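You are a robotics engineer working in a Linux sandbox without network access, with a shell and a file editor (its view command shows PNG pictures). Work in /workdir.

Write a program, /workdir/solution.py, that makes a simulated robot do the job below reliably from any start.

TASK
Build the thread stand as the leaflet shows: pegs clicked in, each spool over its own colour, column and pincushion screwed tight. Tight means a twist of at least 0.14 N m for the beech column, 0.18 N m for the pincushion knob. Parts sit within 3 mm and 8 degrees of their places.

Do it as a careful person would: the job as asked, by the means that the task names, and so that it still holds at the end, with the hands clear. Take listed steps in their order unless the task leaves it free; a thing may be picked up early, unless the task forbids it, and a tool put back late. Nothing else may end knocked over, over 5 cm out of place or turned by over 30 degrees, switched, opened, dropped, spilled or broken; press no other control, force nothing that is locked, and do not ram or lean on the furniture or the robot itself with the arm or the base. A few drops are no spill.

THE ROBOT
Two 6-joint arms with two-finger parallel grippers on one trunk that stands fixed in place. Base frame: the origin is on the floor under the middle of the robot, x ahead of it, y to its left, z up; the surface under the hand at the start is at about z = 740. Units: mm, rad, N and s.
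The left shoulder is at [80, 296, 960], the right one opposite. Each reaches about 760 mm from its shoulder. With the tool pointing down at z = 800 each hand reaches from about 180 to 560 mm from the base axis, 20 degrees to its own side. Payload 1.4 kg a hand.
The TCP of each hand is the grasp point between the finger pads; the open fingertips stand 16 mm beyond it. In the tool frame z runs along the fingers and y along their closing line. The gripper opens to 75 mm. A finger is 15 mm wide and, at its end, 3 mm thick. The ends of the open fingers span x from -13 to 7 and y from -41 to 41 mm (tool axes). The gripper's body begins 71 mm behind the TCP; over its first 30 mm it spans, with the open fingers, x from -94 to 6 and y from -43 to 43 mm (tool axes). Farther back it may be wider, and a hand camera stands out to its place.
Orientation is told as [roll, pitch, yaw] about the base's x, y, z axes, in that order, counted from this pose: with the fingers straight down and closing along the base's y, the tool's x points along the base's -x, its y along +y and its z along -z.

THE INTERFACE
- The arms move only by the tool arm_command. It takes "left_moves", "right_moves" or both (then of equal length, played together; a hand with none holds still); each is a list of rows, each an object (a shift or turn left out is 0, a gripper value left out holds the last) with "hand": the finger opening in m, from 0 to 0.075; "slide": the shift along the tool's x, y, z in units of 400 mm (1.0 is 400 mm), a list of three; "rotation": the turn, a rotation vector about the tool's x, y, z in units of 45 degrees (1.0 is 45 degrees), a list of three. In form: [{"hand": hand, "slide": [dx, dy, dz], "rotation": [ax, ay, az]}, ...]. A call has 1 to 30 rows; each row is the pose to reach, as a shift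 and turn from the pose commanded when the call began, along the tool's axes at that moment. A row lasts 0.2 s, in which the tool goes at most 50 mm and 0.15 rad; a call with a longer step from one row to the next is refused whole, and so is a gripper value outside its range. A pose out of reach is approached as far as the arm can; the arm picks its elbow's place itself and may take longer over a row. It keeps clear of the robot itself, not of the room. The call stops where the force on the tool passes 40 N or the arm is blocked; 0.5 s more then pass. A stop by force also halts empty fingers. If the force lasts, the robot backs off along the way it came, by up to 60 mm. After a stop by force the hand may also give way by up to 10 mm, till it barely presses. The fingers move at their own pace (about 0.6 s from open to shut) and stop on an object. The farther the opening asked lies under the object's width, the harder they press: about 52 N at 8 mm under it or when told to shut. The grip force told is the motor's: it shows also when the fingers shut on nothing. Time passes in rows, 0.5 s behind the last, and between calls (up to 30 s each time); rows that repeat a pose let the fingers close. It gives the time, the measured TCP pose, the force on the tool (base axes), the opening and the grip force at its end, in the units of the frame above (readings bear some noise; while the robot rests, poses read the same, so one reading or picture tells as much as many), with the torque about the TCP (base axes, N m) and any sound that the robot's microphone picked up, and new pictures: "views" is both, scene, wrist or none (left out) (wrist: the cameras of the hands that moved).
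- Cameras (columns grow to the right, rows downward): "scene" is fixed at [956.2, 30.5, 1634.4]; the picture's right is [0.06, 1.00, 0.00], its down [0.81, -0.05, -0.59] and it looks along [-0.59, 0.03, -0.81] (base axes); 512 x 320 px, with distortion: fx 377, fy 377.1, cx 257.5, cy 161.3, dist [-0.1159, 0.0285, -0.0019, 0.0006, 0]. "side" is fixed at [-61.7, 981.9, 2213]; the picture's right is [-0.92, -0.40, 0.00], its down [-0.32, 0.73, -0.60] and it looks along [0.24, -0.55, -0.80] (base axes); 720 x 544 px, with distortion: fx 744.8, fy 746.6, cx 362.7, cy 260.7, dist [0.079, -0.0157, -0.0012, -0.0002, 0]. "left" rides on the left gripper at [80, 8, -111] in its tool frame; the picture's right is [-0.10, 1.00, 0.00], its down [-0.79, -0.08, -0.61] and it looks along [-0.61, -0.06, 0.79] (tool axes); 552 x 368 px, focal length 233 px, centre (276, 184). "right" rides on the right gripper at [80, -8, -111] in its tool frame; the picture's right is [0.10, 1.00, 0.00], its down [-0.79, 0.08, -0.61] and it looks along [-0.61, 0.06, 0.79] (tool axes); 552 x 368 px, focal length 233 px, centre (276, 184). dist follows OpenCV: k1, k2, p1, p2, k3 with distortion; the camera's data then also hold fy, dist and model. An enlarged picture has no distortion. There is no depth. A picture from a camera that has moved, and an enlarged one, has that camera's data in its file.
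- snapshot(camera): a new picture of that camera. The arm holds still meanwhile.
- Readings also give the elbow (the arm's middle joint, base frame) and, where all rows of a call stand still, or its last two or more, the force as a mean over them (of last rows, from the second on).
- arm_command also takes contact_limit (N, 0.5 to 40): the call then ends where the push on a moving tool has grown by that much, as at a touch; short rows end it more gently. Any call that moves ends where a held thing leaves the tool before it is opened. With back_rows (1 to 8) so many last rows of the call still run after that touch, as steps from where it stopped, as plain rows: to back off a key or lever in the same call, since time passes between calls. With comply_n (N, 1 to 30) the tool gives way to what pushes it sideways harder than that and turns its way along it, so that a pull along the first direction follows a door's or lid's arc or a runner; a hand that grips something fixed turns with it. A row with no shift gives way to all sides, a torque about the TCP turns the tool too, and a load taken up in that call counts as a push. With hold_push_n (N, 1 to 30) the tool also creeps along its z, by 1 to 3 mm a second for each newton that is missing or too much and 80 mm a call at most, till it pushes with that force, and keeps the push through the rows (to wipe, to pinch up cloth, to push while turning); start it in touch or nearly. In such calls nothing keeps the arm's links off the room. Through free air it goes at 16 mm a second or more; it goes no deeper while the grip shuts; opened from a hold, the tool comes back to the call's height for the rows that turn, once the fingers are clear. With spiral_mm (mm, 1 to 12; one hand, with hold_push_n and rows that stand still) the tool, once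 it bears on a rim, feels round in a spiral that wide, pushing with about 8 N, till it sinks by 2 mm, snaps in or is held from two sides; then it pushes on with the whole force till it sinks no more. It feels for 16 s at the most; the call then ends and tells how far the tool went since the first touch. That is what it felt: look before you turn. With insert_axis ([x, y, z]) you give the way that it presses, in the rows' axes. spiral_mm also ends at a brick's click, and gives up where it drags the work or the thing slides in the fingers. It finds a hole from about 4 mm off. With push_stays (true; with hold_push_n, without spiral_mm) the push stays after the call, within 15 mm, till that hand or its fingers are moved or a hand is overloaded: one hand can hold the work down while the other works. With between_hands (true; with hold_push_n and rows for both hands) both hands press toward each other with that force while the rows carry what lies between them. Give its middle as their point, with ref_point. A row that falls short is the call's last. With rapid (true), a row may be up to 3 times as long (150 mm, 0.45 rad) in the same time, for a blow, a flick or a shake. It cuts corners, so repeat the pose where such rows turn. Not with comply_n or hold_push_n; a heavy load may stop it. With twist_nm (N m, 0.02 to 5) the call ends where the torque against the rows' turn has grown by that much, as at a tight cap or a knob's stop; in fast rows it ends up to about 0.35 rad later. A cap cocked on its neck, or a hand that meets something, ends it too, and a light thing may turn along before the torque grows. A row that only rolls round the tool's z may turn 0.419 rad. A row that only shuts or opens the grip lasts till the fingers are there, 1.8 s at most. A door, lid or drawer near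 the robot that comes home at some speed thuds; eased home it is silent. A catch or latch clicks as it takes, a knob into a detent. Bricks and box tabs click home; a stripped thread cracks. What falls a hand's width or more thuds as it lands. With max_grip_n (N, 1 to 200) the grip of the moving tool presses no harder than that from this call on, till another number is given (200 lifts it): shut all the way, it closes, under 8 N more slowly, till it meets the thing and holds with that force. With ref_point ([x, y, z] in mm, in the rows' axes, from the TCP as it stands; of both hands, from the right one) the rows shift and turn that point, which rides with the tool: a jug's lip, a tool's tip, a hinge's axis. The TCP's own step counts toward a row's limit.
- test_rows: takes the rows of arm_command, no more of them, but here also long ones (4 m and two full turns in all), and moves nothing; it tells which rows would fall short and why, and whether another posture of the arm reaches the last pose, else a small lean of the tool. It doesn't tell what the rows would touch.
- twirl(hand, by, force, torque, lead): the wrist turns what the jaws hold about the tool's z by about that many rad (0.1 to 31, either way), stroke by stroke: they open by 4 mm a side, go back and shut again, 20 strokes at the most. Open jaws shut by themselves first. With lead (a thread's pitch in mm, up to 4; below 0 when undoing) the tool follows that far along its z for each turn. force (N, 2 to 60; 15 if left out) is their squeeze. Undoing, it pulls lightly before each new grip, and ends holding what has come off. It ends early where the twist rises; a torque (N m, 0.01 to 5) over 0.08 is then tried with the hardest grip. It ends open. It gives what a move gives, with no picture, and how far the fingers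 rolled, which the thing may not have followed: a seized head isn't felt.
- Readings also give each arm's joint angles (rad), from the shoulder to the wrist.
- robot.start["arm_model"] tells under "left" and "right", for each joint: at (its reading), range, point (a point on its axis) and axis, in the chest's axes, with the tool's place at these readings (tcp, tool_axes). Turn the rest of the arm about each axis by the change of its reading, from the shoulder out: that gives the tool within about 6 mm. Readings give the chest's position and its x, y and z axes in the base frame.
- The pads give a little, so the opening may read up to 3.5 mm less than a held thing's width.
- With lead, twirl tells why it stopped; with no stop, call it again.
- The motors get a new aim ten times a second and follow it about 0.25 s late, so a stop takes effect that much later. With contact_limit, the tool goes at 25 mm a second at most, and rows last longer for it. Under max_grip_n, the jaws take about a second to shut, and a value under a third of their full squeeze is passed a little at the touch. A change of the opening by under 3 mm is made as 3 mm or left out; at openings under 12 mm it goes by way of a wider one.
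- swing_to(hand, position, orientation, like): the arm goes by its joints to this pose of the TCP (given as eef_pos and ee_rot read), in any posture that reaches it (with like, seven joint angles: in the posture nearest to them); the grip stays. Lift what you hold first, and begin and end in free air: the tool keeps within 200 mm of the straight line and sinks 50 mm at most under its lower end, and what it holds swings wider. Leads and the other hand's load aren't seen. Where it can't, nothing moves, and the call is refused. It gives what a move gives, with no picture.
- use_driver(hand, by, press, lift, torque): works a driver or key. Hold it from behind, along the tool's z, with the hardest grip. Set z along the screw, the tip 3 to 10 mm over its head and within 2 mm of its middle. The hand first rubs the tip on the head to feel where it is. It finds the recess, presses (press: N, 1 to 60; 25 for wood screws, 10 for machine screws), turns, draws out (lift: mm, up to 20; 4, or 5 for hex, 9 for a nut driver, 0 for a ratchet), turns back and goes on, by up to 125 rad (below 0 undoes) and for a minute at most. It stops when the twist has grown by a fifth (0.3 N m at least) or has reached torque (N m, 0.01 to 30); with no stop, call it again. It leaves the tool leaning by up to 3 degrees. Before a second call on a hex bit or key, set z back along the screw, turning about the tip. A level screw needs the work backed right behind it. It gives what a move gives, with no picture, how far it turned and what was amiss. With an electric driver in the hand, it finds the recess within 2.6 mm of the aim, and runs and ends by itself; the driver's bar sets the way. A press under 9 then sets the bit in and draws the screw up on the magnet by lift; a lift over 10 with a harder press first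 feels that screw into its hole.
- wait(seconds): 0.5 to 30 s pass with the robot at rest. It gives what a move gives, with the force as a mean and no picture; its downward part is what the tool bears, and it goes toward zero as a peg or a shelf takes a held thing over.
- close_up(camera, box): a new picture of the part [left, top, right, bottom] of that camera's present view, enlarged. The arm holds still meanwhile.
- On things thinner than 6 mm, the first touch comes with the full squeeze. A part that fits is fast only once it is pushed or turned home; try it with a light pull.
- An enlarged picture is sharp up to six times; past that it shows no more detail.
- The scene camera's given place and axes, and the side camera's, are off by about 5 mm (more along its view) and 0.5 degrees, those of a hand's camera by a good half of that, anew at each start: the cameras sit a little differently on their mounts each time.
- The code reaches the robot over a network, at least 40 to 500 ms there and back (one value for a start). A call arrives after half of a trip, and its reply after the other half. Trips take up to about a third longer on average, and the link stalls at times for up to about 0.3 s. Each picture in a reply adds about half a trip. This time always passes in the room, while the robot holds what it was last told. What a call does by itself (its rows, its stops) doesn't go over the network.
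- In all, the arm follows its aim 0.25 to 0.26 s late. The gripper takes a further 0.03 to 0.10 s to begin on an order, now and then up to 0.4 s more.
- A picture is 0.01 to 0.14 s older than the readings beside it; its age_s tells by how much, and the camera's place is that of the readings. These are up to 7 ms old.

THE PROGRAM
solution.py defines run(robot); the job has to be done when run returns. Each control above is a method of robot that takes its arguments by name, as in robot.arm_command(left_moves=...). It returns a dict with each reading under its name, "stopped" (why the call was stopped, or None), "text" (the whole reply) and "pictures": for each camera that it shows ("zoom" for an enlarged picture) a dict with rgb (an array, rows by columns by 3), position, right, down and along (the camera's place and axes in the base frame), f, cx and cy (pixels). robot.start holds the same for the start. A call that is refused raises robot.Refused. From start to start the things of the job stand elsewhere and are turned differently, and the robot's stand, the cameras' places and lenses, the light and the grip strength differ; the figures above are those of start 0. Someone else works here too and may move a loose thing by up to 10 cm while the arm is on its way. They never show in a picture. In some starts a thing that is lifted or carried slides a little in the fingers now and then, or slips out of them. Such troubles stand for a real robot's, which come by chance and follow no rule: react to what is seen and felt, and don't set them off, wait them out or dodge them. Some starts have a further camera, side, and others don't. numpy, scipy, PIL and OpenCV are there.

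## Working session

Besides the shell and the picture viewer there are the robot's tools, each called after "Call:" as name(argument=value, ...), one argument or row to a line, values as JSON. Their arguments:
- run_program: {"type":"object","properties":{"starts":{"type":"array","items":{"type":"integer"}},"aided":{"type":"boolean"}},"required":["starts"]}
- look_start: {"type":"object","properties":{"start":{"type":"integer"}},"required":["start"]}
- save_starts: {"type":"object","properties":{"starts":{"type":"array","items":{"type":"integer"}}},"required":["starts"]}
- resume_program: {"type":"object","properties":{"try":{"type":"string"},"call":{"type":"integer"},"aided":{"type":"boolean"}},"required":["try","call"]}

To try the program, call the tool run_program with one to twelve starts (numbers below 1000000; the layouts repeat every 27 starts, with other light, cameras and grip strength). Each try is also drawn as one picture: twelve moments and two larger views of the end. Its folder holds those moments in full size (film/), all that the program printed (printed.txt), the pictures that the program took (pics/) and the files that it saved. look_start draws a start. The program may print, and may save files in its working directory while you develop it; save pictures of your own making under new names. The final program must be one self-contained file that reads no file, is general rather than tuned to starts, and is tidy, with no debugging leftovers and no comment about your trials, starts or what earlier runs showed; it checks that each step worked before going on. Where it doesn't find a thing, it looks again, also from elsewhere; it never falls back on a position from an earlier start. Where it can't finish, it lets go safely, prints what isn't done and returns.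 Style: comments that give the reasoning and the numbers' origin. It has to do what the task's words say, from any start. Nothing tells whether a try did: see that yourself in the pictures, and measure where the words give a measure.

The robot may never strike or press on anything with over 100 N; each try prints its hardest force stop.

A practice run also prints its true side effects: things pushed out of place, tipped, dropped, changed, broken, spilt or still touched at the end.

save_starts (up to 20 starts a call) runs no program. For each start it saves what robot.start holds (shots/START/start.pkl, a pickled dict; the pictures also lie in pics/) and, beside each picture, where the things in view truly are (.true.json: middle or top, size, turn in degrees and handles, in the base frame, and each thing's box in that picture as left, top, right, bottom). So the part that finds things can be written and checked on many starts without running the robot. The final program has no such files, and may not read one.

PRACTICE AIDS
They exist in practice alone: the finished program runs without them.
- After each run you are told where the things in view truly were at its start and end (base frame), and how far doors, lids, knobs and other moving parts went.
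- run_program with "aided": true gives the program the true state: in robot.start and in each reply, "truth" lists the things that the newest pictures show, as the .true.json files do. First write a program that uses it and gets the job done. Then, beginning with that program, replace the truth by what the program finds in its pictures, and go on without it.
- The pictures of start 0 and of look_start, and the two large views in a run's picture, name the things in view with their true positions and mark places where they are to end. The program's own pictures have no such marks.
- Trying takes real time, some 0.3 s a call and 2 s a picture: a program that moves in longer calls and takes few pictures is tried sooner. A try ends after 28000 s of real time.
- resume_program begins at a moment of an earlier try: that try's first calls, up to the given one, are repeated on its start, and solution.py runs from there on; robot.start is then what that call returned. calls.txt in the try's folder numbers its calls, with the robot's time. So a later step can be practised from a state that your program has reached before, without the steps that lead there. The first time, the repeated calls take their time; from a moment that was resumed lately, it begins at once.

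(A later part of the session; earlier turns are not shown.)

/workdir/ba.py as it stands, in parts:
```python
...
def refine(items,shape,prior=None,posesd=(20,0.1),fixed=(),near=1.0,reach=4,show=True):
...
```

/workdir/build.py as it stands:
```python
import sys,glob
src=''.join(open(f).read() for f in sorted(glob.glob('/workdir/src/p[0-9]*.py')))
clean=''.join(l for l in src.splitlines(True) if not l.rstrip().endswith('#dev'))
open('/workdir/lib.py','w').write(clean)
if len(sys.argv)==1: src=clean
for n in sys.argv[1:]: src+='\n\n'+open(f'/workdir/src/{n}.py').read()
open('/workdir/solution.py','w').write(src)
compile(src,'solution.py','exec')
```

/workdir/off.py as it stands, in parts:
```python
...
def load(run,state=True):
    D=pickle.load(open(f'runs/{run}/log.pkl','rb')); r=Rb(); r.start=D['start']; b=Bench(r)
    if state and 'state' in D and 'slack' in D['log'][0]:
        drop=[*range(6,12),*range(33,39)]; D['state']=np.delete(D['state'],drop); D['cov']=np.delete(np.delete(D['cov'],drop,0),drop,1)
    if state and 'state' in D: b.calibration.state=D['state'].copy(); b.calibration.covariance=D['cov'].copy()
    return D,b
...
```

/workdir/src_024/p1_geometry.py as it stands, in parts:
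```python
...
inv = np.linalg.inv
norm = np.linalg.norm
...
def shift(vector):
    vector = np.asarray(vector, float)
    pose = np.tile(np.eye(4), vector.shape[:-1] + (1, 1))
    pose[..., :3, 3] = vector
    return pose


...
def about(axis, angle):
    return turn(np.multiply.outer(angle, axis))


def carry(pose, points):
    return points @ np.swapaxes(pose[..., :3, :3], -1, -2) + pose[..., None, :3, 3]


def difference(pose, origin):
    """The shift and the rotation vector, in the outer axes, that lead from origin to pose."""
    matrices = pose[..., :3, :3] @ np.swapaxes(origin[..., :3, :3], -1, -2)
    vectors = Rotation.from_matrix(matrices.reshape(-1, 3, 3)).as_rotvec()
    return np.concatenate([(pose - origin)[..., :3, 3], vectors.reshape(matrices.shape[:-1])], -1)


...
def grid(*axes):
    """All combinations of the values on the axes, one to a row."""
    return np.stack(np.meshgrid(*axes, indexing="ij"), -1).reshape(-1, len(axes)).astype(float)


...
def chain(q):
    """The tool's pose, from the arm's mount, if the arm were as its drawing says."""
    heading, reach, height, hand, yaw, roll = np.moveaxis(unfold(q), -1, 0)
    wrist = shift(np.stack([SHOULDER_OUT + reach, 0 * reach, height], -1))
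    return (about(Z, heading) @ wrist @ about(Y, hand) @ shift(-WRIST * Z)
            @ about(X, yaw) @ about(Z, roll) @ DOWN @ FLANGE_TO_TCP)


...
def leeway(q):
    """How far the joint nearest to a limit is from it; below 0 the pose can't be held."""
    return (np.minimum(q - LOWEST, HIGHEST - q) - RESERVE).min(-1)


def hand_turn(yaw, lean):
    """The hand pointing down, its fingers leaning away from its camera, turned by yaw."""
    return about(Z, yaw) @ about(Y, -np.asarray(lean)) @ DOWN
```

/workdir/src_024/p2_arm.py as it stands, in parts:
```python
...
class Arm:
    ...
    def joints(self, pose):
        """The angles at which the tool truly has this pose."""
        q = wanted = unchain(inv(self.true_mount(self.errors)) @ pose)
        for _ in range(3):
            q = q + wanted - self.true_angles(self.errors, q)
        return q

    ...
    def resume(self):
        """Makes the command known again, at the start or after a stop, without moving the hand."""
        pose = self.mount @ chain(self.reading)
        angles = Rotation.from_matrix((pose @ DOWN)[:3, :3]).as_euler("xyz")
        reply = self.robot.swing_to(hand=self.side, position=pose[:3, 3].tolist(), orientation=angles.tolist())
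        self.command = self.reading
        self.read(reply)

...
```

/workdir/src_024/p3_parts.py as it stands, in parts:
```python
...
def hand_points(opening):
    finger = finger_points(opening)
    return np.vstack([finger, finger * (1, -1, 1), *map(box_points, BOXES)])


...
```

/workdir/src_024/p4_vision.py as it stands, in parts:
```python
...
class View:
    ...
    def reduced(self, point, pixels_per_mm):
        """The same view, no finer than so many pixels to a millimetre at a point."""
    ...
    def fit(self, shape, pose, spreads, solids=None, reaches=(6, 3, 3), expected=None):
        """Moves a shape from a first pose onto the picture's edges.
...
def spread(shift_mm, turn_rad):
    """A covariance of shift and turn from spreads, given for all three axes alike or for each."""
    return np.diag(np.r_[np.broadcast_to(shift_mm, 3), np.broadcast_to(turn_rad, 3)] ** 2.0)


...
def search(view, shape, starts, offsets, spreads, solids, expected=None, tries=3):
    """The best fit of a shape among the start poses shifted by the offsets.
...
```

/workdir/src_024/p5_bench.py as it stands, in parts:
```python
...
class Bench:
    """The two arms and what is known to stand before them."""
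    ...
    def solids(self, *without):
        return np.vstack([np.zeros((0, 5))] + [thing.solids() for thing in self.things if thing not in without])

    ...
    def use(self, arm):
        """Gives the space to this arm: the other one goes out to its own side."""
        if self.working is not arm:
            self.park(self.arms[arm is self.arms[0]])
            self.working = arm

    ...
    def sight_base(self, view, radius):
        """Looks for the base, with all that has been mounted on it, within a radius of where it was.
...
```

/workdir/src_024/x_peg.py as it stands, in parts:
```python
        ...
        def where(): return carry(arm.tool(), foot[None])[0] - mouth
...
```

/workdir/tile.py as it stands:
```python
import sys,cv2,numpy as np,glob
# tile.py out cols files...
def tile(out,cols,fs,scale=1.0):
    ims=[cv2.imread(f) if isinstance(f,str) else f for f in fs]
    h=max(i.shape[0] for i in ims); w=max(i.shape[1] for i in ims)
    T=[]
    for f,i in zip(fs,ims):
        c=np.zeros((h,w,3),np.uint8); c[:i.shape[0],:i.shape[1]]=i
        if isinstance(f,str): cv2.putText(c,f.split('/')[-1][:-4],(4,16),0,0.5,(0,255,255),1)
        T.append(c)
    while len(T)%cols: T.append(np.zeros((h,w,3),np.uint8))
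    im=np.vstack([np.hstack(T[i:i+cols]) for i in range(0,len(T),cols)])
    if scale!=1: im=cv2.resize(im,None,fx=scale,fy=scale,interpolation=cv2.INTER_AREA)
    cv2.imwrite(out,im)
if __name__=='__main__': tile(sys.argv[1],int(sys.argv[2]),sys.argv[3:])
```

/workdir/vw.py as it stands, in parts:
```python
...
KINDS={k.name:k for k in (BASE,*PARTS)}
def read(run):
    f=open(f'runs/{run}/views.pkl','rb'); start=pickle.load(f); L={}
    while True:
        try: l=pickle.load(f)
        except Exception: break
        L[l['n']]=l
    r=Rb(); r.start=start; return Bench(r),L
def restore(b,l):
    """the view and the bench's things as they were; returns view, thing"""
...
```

View /workdir/v/m.png

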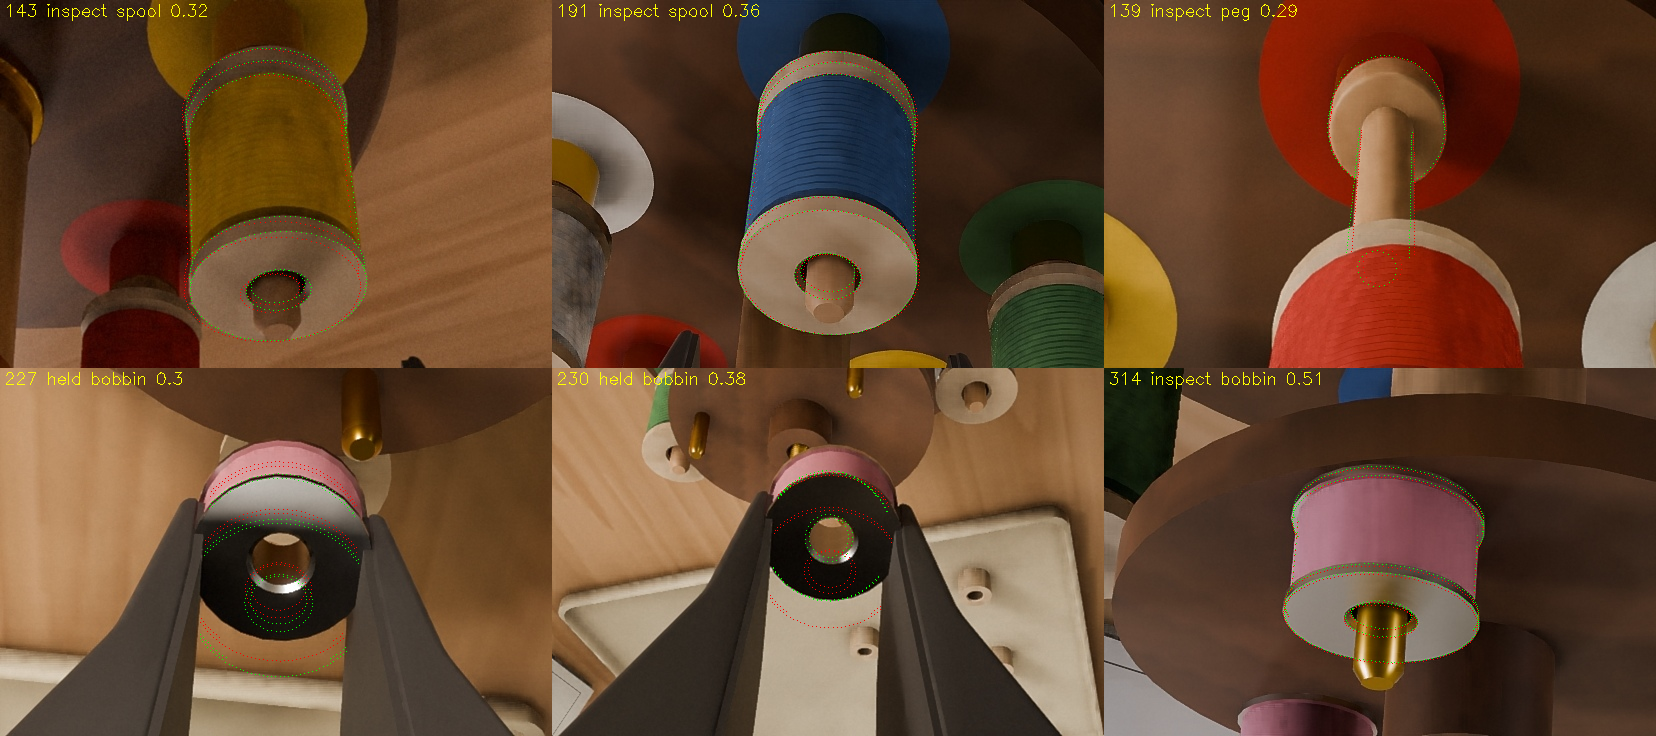

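```bash
cd /workdir && cat > g15.py <<'E'
from vw import *
from ba import *
kind=KINDS[sys.argv[1]]; items={'inspect':[],'spot':[]}; out=[]
for run in ['024_start%d'%k for k in (0,1,12)]:
    b,L=read(run)
    for k,l in L.items():
        if l['kind']==kind.name and l['tag'] in items and l['support']>0.28:
            v,t=restore(b,l); P=l['pose']; v=v.reduced(P[:3,3],4.5); ray=P[:3,3]+kind.shape.top/2*Z-v.eye; ray/=norm(ray); S=b.solids(t)
            s=max((v.fit(kind.shape,shift(d*ray)@P,spread(5,0.03),S,(6,4,3)) for d in (-3,0,3)),key=lambda s:s.support)
            if l['tag']=='inspect': out.append('%.2f>%.2f %.1f'%(l['support'],s.support,(s.pose-P)[:3,3]@ray))
            items[l['tag']].append([v,s.pose,S])
print(' | '.join(out))
for k in items: print(k); refine(items[k],kind.shape,posesd=((2,2,0.3),0.02),near=1.3,reach=5)
E
python3 g15.py spool; python3 g15.py peg | head -1
```

```text
0.62>0.69 -0.5 | 0.32>0.59 -1.5 | 0.56>0.63 -1.2 | 0.43>0.70 -2.1 | 0.45>0.62 -1.4 | 0.36>0.72 -1.2 | 0.59>0.57 0.1 | 0.63>0.65 -0.4 | 0.44>0.60 -0.7 | 0.39>0.70 -0.9 | 0.46>0.64 -0.3 | 0.40>0.63 -1.7 | 0.54>0.67 -0.8 | 0.46>0.64 -1.6 | 0.48>0.61 -1.2 | 0.60>0.60 -0.1
inspect
b r  14.95 z   0.00 -> r  14.99±0.04 z  -0.04±0.30  n 862 sup 0.92
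t r  14.95 z   3.00 -> r  15.05±0.04 z   3.05±0.29  n 947 sup 0.65
s r  14.45 z   5.60 -> r  14.53±0.03  n 698 sup 0.91
b r  14.45 z   5.60 -> r  14.41±0.04 z   5.82±0.29  n 833 sup 0.85
b r  14.95 z  37.00 -> r  14.95±0.04 z  36.92±0.22  n 865 sup 0.91
t r   4.57 z  39.05 -> r   4.65±0.03 z  39.09±0.22  n 335 sup 0.76
t r   5.52 z  40.00 -> r   5.49±0.02 z  40.01±0.21  n 469 sup 0.93
t r  14.95 z  40.00 -> r  14.94±0.03 z  39.97±0.21  n 1693 sup 0.80
spot
b r  14.95 z   0.00 -> r  14.94±0.03 z  -0.07±0.20  n 1652 sup 0.80
t r  14.95 z   3.00 -> r  14.96±0.03 z   2.93±0.20  n 1818 sup 0.75
s r  14.45 z   5.60 -> r  14.50±0.03  n 1374 sup 0.93
b r  14.45 z   5.60 -> r  14.41±0.03 z   5.75±0.19  n 1605 sup 0.86
b r  14.95 z  37.00 -> r  14.95±0.03 z  36.92±0.14  n 1654 sup 0.89
t r   4.57 z  39.05 -> r   4.53±0.02 z  39.09±0.14  n 996 sup 0.86
t r   5.52 z  40.00 -> r   5.46±0.02 z  40.04±0.14  n 1214 sup 0.88
t r  14.95 z  40.00 -> r  14.95±0.03 z  39.98±0.14  n 3274 sup 0.81
0.52>0.72 -1.5 | 0.73>0.74 0.7 | 0.72>0.76 -0.6 | 0.72>0.71 -0.7 | 0.56>0.79 -0.7 | 0.63>0.83 -2.3 | 0.75>0.75 0.3 | 0.74>0.82 -1.0 | 0.64>0.65 -1.1 | 0.66>0.66 -2.0 | 0.74>0.73 -0.1 | 0.76>0.78 -0.2 | 0.78>0.79 -0.5 | 0.76>0.78 0.3 | 0.78>0.80 -0.6 | 0.77>0.77 -1.1 | 0.76>0.77 -0.8 | 0.77>0.81 -0.7 | 0.76>0.80 -1.0 | 0.73>0.77 2.1 | 0.74>0.77 3.3 | 0.70>0.75 -0.8 | 0.76>0.72 0.1 | 0.68>0.78 0.1 | 0.39>0.79 -1.8 | 0.74>0.75 0.8 | 0.75>0.80 1.2 | 0.72>0.74 -2.4 | 0.76>0.76 0.4 | 0.82>0.80 -0.0 | 0.66>0.67 0.1 | 0.69>0.68 -0.2 | 0.70>0.70 -1.0 | 0.73>0.76 -1.4 | 0.76>0.80 -1.4 | 0.71>0.78 -2.3 | 0.72>0.75 -1.7 | 0.76>0.81 -0.8 | 0.73>0.73 -0.6 | 0.82>0.77 0.1 | 0.79>0.76 -0.6 | 0.79>0.76 -0.2 | 0.65>0.75 -2.0 | 0.62>0.78 -2.0 | 0.69>0.78 -1.7 | 0.75>0.75 -0.7 | 0.69>0.73 -1.0 | 0.74>0.82 -1.7 | 0.29>0.81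 -1.9 | 0.79>0.78 -0.6 | 0.75>0.84 -1.3 | 0.67>0.81 -2.0 | 0.72>0.74 -1.8 | 0.62>0.75 -1.6 | 0.68>0.68 -0.7 | 0.69>0.75 0.1 | 0.71>0.76 0.4
```

```bash
cd /workdir && cat > src/x_body.py <<'E'
def run(robot):
    bench = Bench(robot); arm = bench.arms[1]; rng = np.random.default_rng(1); out = []
    arm.resume()
    while len(out) < 500:
        T = shift([rng.uniform(170, 300), rng.uniform(-480, 80), rng.uniform(755, 900)]) @ hand_turn(rng.uniform(-3.1, 3.1), rng.uniform(-0.8, 0.8))
        q = arm.joints(T); x = carry(T, hand_points(75))[:, 0].min()
        if leeway(q) < 0 or not 100 < x < 200: continue
        steps = difference(inv(chain(arm.command)) @ chain(np.linspace(arm.command, q, 5)[1:]), np.eye(4))
        moves = [{"slide": (s[:3] / 400).tolist(), "rotation": (s[3:] / (np.pi / 4)).tolist()} for s in steps]
        try: text = robot.test_rows(right_moves=moves)['text']
        except robot.Refused as e: text = 'REFUSED ' + str(e)
        out.append((T, q, text))
    pickle.dump(out, open('body.pkl', 'wb'))
E
python3 build.py dev x_body
```

```text
(no output)
```

Call:
run_program(
  starts=[12],
  aided=true,
)

```text
start 12: the program ran to its end; ended at 118 s after 501 calls; force stops 0; side effects: none; picture: runs/025_start12/film.png
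truly, at the start (base frame, mm): thread stand base middle [321.0, -3.0, 760.0], turned -36.0 degrees; cotton spool middle [280.0, -239.0, 764.0], turned -87.0 degrees; cotton spool middle [325.0, -196.0, 764.0], turned -28.0 degrees; cotton spool middle [380.0, -353.0, 764.0], turned -167.0 degrees; cotton spool middle [471.0, -300.0, 764.0], turned -60.0 degrees; cotton spool middle [319.0, -359.0, 764.0], turned 41.0 degrees; bobbin shelf middle [479.0, 259.0, 757.0], turned -70.0 degrees; pink bobbin middle [209.0, -212.0, 750.0], turned 175.0 degrees; pink bobbin middle [339.0, -299.0, 750.0], turned -127.0 degrees; pink bobbin middle [373.0, -247.0, 750.0], turned -168.0 degrees; beech column middle [493.0, 389.0, 796.0], turned -90.0 degrees; spool peg middle [293.0, 393.0, 780.0], turned -90.0 degrees; spool peg middle [294.0, 308.0, 780.0], turned -90.0 degrees; spool peg middle [294.0, 223.0, 780.0], turned -90.0 degrees; spool peg middle [373.0, 353.0, 780.0], turned -90.0 degrees; spool peg middle [374.0, 263.0, 780.0], turned -90.0 degrees
truly, at the end (base frame, mm): thread stand base middle [321.0, -3.0, 760.0], turned -36.0 degrees; cotton spool middle [280.0, -239.0, 764.0], turned -87.0 degrees; cotton spool middle [325.0, -196.0, 764.0], turned -28.0 degrees; cotton spool middle [380.0, -353.0, 764.0], turned -167.0 degrees; cotton spool middle [471.0, -300.0, 764.0], turned -60.0 degrees; cotton spool middle [319.0, -359.0, 764.0], turned 41.0 degrees; bobbin shelf middle [479.0, 259.0, 757.0], turned -70.0 degrees; pink bobbin middle [209.0, -212.0, 750.0], turned 175.0 degrees; pink bobbin middle [339.0, -299.0, 750.0], turned -127.0 degrees; pink bobbin middle [373.0, -247.0, 750.0], turned -168.0 degrees; beech column middle [493.0, 389.0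, 796.0], turned -90.0 degrees; spool peg middle [293.0, 393.0, 780.0], turned -90.0 degrees; spool peg middle [294.0, 308.0, 780.0], turned -90.0 degrees; spool peg middle [294.0, 223.0, 780.0], turned -90.0 degrees; spool peg middle [373.0, 353.0, 780.0], turned -90.0 degrees; spool peg middle [374.0, 263.0, 780.0], turned -90.0 degrees
```

```bash
cd /workdir && cat > b1.py <<'E'
from off import *
import pickle,re,collections
import matplotlib; matplotlib.use('Agg'); import matplotlib.pyplot as plt
O=pickle.load(open('runs/025_start12/body.pkl','rb'))
print(collections.Counter(tuple(sorted(set(re.findall(r'row \d: ([^;]*);',t)))) for _,_,t in O)); print([t for _,_,t in O if 'body' in t][0][:400])
hit=np.array([bool(re.search(r"row 4: the arm would meet|(4|-4) \(row \d: the arm would meet",t)) for _,_,t in O]); free=np.array(['short' not in t for _,_,t in O]); print(hit.sum(),free.sum())
C=carry(np.array([o[0] for o in O]),hand_points(75))
f,a=plt.subplots(1,2,figsize=(12,5)); P=C[free].reshape(-1,3); P=P[P[:,0]<200]
a[0].plot(P[:,0],P[:,2],'g.',ms=1); a[1].plot(P[:,0],P[:,1],'g.',ms=1)
for c in C[hit]:
    c=c[(c[:,2]<930)]; p=c[c[:,0].argmin()]; a[0].plot(p[0],p[2],'rx'); a[1].plot(p[0],p[1],'rx')
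plt.tight_layout(); plt.savefig('v/m.png',dpi=70)
E
python3 b1.py
```

```text
Traceback (most recent call last):
  File "/workdir/b1.py", line 3, in <module>
    import matplotlib; matplotlib.use('Agg'); import matplotlib.pyplot as plt
    ^^^^^^^^^^^^^^^^^
ModuleNotFoundError: No module named 'matplotlib'
```

View /workdir/v/m.png

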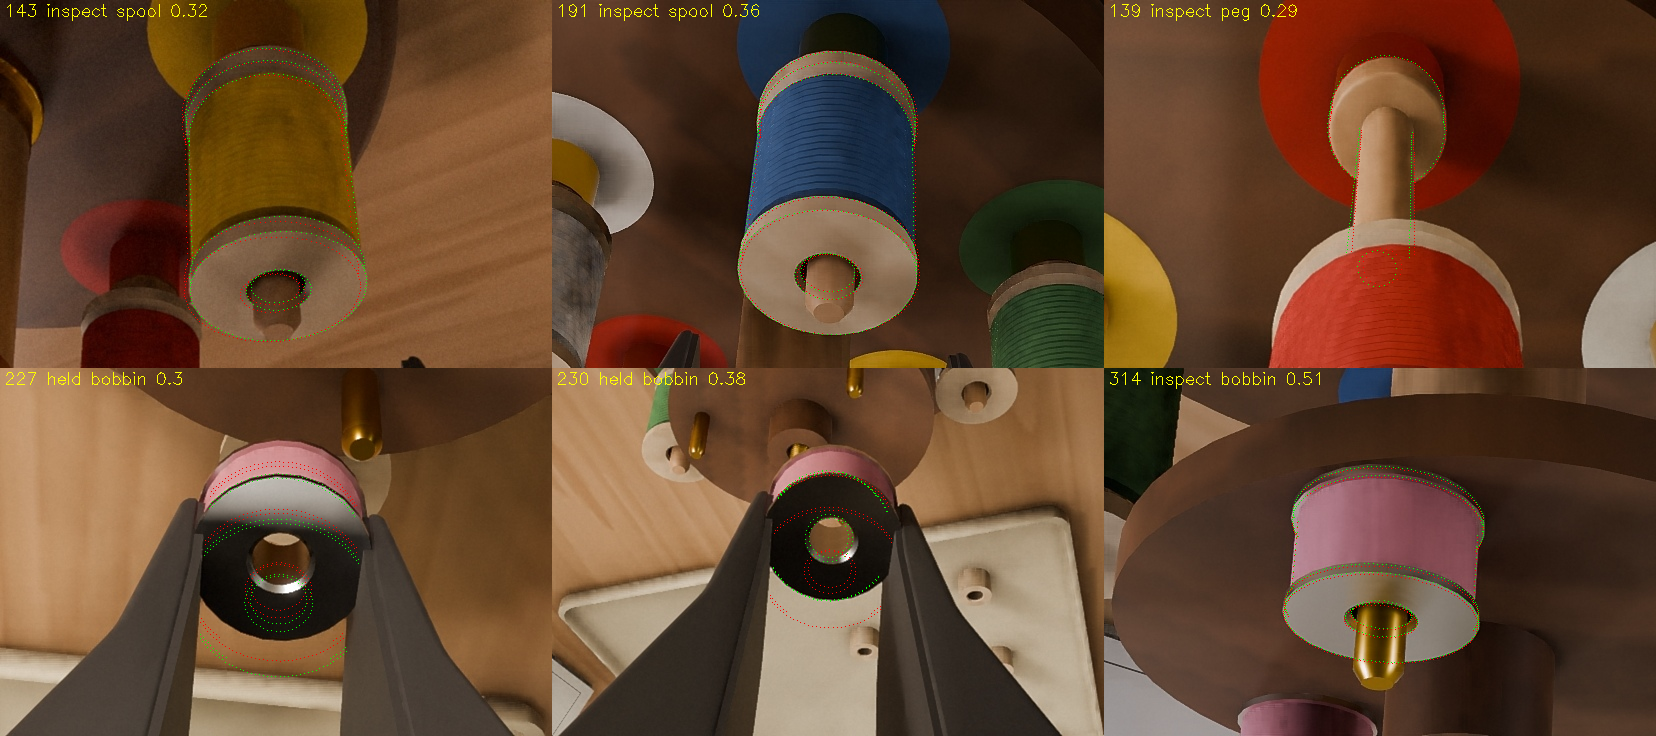

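```bash
cd /workdir && cat > b1.py <<'E'
from off import *
import pickle,re,collections
O=pickle.load(open('runs/025_start12/body.pkl','rb'))
print(collections.Counter(tuple(sorted(set(re.findall(r'row \d: ([^;]*);',t)))) for _,_,t in O)); print([t for _,_,t in O if 'body' in t][0][:400])
hit=np.array(['body' in t for _,_,t in O]); free=np.array(['short by' not in t for _,_,t in O]); print(hit.sum(),free.sum())
T=np.array([o[0] for o in O]); res=[]
for name,pts in (('plain',hand_points(75)),('rail',np.vstack([hand_points(75),grid((-94,-40,10),(-62,62),(-100,-80,-60))])),('rail2',np.vstack([hand_points(75),grid((-60,-30),(-90,90),(-90,-60))]))):
  C=carry(T,pts)
  for top in range(880,1020,15):
    for bot in (700,780,820):
      for side in (340,380,420,600):
        x=np.where((C[...,2]<top)&(C[...,2]>bot)&(abs(C[...,1])<side),C[...,0],999).min(1)
        e,th=min(((x[hit]>th).sum()+(x[free]<=th).sum(),th) for th in range(120,220,2)); res.append((e,name,top,bot,side,th,np.sort(x[hit])[-5:].round(),np.sort(x[free])[:5].round()))
for r in sorted(res,key=lambda r:r[0])[:8]: print(*r)
E
python3 b1.py
```

```text
Counter({(): 364, ("the arm would meet the robot's body",): 96, ('the arm would meet the other arm',): 40})
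right hand would fall short: row 4 (row 4: the arm would meet the robot's body; short by 7.0 mm and 0.035 rad; no clear posture reaches the last pose from here; it does with the tool turned by [0.07, 0.227, 0.105] rad about the base axes)
96 364
47 rail 880 700 420 148 [158. 159. 161. 999. 999.] [102. 108. 110. 114. 115.]
47 rail2 880 700 420 140 [158. 159. 160. 999. 999.] [102. 108. 110. 114. 115.]
47 rail2 880 780 420 140 [158. 159. 160. 999. 999.] [102. 108. 110. 114. 115.]
48 plain 880 700 420 148 [160. 161. 163. 999. 999.] [102. 108. 110. 114. 115.]
48 rail 880 780 420 148 [158. 159. 161. 999. 999.] [102. 108. 110. 114. 115.]
49 plain 880 780 420 148 [160. 161. 163. 999. 999.] [102. 108. 110. 114. 115.]
49 rail2 880 820 420 140 [166. 170. 170. 999. 999.] [102. 108. 110. 114. 115.]
50 rail 880 700 380 148 [999. 999. 999. 999. 999.] [102. 108. 110. 114. 115.]
```

```bash
cd /workdir && cat > b1.py <<'E'
from off import *
import pickle,re,collections
O=pickle.load(open('runs/025_start12/body.pkl','rb'))
hit=np.array(['body' in t and 'no clear posture' in t for _,_,t in O]); free=np.array(['short by' not in t for _,_,t in O]); print(hit.sum(),free.sum())
print(collections.Counter(re.sub(r'[-\d.]+','#',t)[:150] for _,_,t in O if 'short by' not in t))
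T=np.array([o[0] for o in O]); res=[]
P=carry(T[free],hand_points(75)).reshape(-1,3); P=P[abs(P[:,1])<350]
for z in range(740,1060,20): m=(P[:,2]>z)&(P[:,2]<z+20); print(z,P[m,0].min().round(),end=' | ')
print()
for name,pts in (('plain',hand_points(75)),('rail',np.vstack([hand_points(75),grid((-94,-40,10),(-62,62),(-100,-80,-60))])),('nocam',hand_points(75)[hand_points(75)[:,0]<12])):
  C=carry(T,pts)
  for top in range(800,960,10):
    for bot in (700,760,780,800,820):
      for side in (380,400,420,440):
        x=np.where((C[...,2]<top)&(C[...,2]>bot)&(abs(C[...,1])<side),C[...,0],999).min(1)
        e,th=min(((x[hit]>th).sum()+(x[free]<=th).sum(),th) for th in range(120,220,2)); res.append((e,name,top,bot,side,th,np.sort(x[hit])[-5:].round(),np.sort(x[free])[:5].round()))
for r in sorted(res,key=lambda r:r[0])[:5]: print(*r)
E
python3 b1.py
```

```text
95 364
Counter({'every row is in reach': 364})
740 154.0 | 760 156.0 | 780 165.0 | 800 155.0 | 820 146.0 | 840 116.0 | 860 102.0 | 880 102.0 | 900 102.0 | 920 103.0 | 940 104.0 | 960 100.0 | 980 102.0 | 1000 102.0 | 1020 103.0 | 1040 103.0 | 
12 nocam 860 780 420 160 [213. 219. 999. 999. 999.] [148. 157. 160. 161. 161.]
12 nocam 860 780 440 160 [213. 219. 999. 999. 999.] [148. 157. 160. 160. 161.]
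14 nocam 850 780 420 160 [999. 999. 999. 999. 999.] [161. 161. 162. 162. 162.]
14 nocam 850 780 440 160 [999. 999. 999. 999. 999.] [160. 161. 161. 162. 162.]
14 nocam 860 700 420 160 [213. 219. 999. 999. 999.] [148. 154. 156. 157. 160.]
```

```bash
cd /workdir
cat > b2.py <<'E'
from vw import *
rng=np.random.default_rng(0); R=[]
for run in sys.argv[1:]:
    b,L=read(run); ks=[k for k,l in L.items() if l['tag']=='base' and k>30]
    for k in ks[::5]:
        l=L[k]; v,t=restore(b,l); row=[len(b.stand),l['support']]
        for d in (18,30,60):
            a=rng.uniform(0,6.3); b.base.pose=shift([d*np.cos(a),d*np.sin(a),0])@l['pose']@about(Z,rng.normal(0,.2)); s=b.sight_base(v,10)
            e=difference(s.pose,l['pose']); row.append(s.support*(-1 if norm(e[:3])<3 and abs(e[5])<.03 else 1))
        b.base.pose=l['pose']@about(Z,0.3); s=b.sight_base(v,10); row.append(s.support)
        R.append(row)
R=np.array(R)
for lo,hi in ((1,2),(3,7),(8,12),(13,20)):
    m=(R[:,0]>=lo)&(R[:,0]<=hi); print(lo,hi,m.sum(),'true min %.2f'%R[m,1].min(),'false max',R[m,2:].max(0).round(2))
E
python3 b2.py 024_start0 024_start7 > v/a.txt & python3 b2.py 024_start1 024_start12; wait; cat v/a.txt
```

```text
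1 2 9 true min 0.68 false max [0.41 0.18 0.26 0.44]
3 7 12 true min 0.58 false max [0.34 0.23 0.27 0.38]
8 12 8 true min 0.51 false max [0.28 0.19 0.18 0.3 ]
13 20 8 true min 0.35 false max [0.38 0.15 0.14 0.29]
1 2 8 true min 0.66 false max [0.31 0.16 0.22 0.42]
3 7 8 true min 0.67 false max [0.26 0.14 0.18 0.38]
8 12 5 true min 0.50 false max [0.25 0.13 0.19 0.28]
13 20 9 true min 0.37 false max [0.3  0.17 0.12 0.3 ]
```

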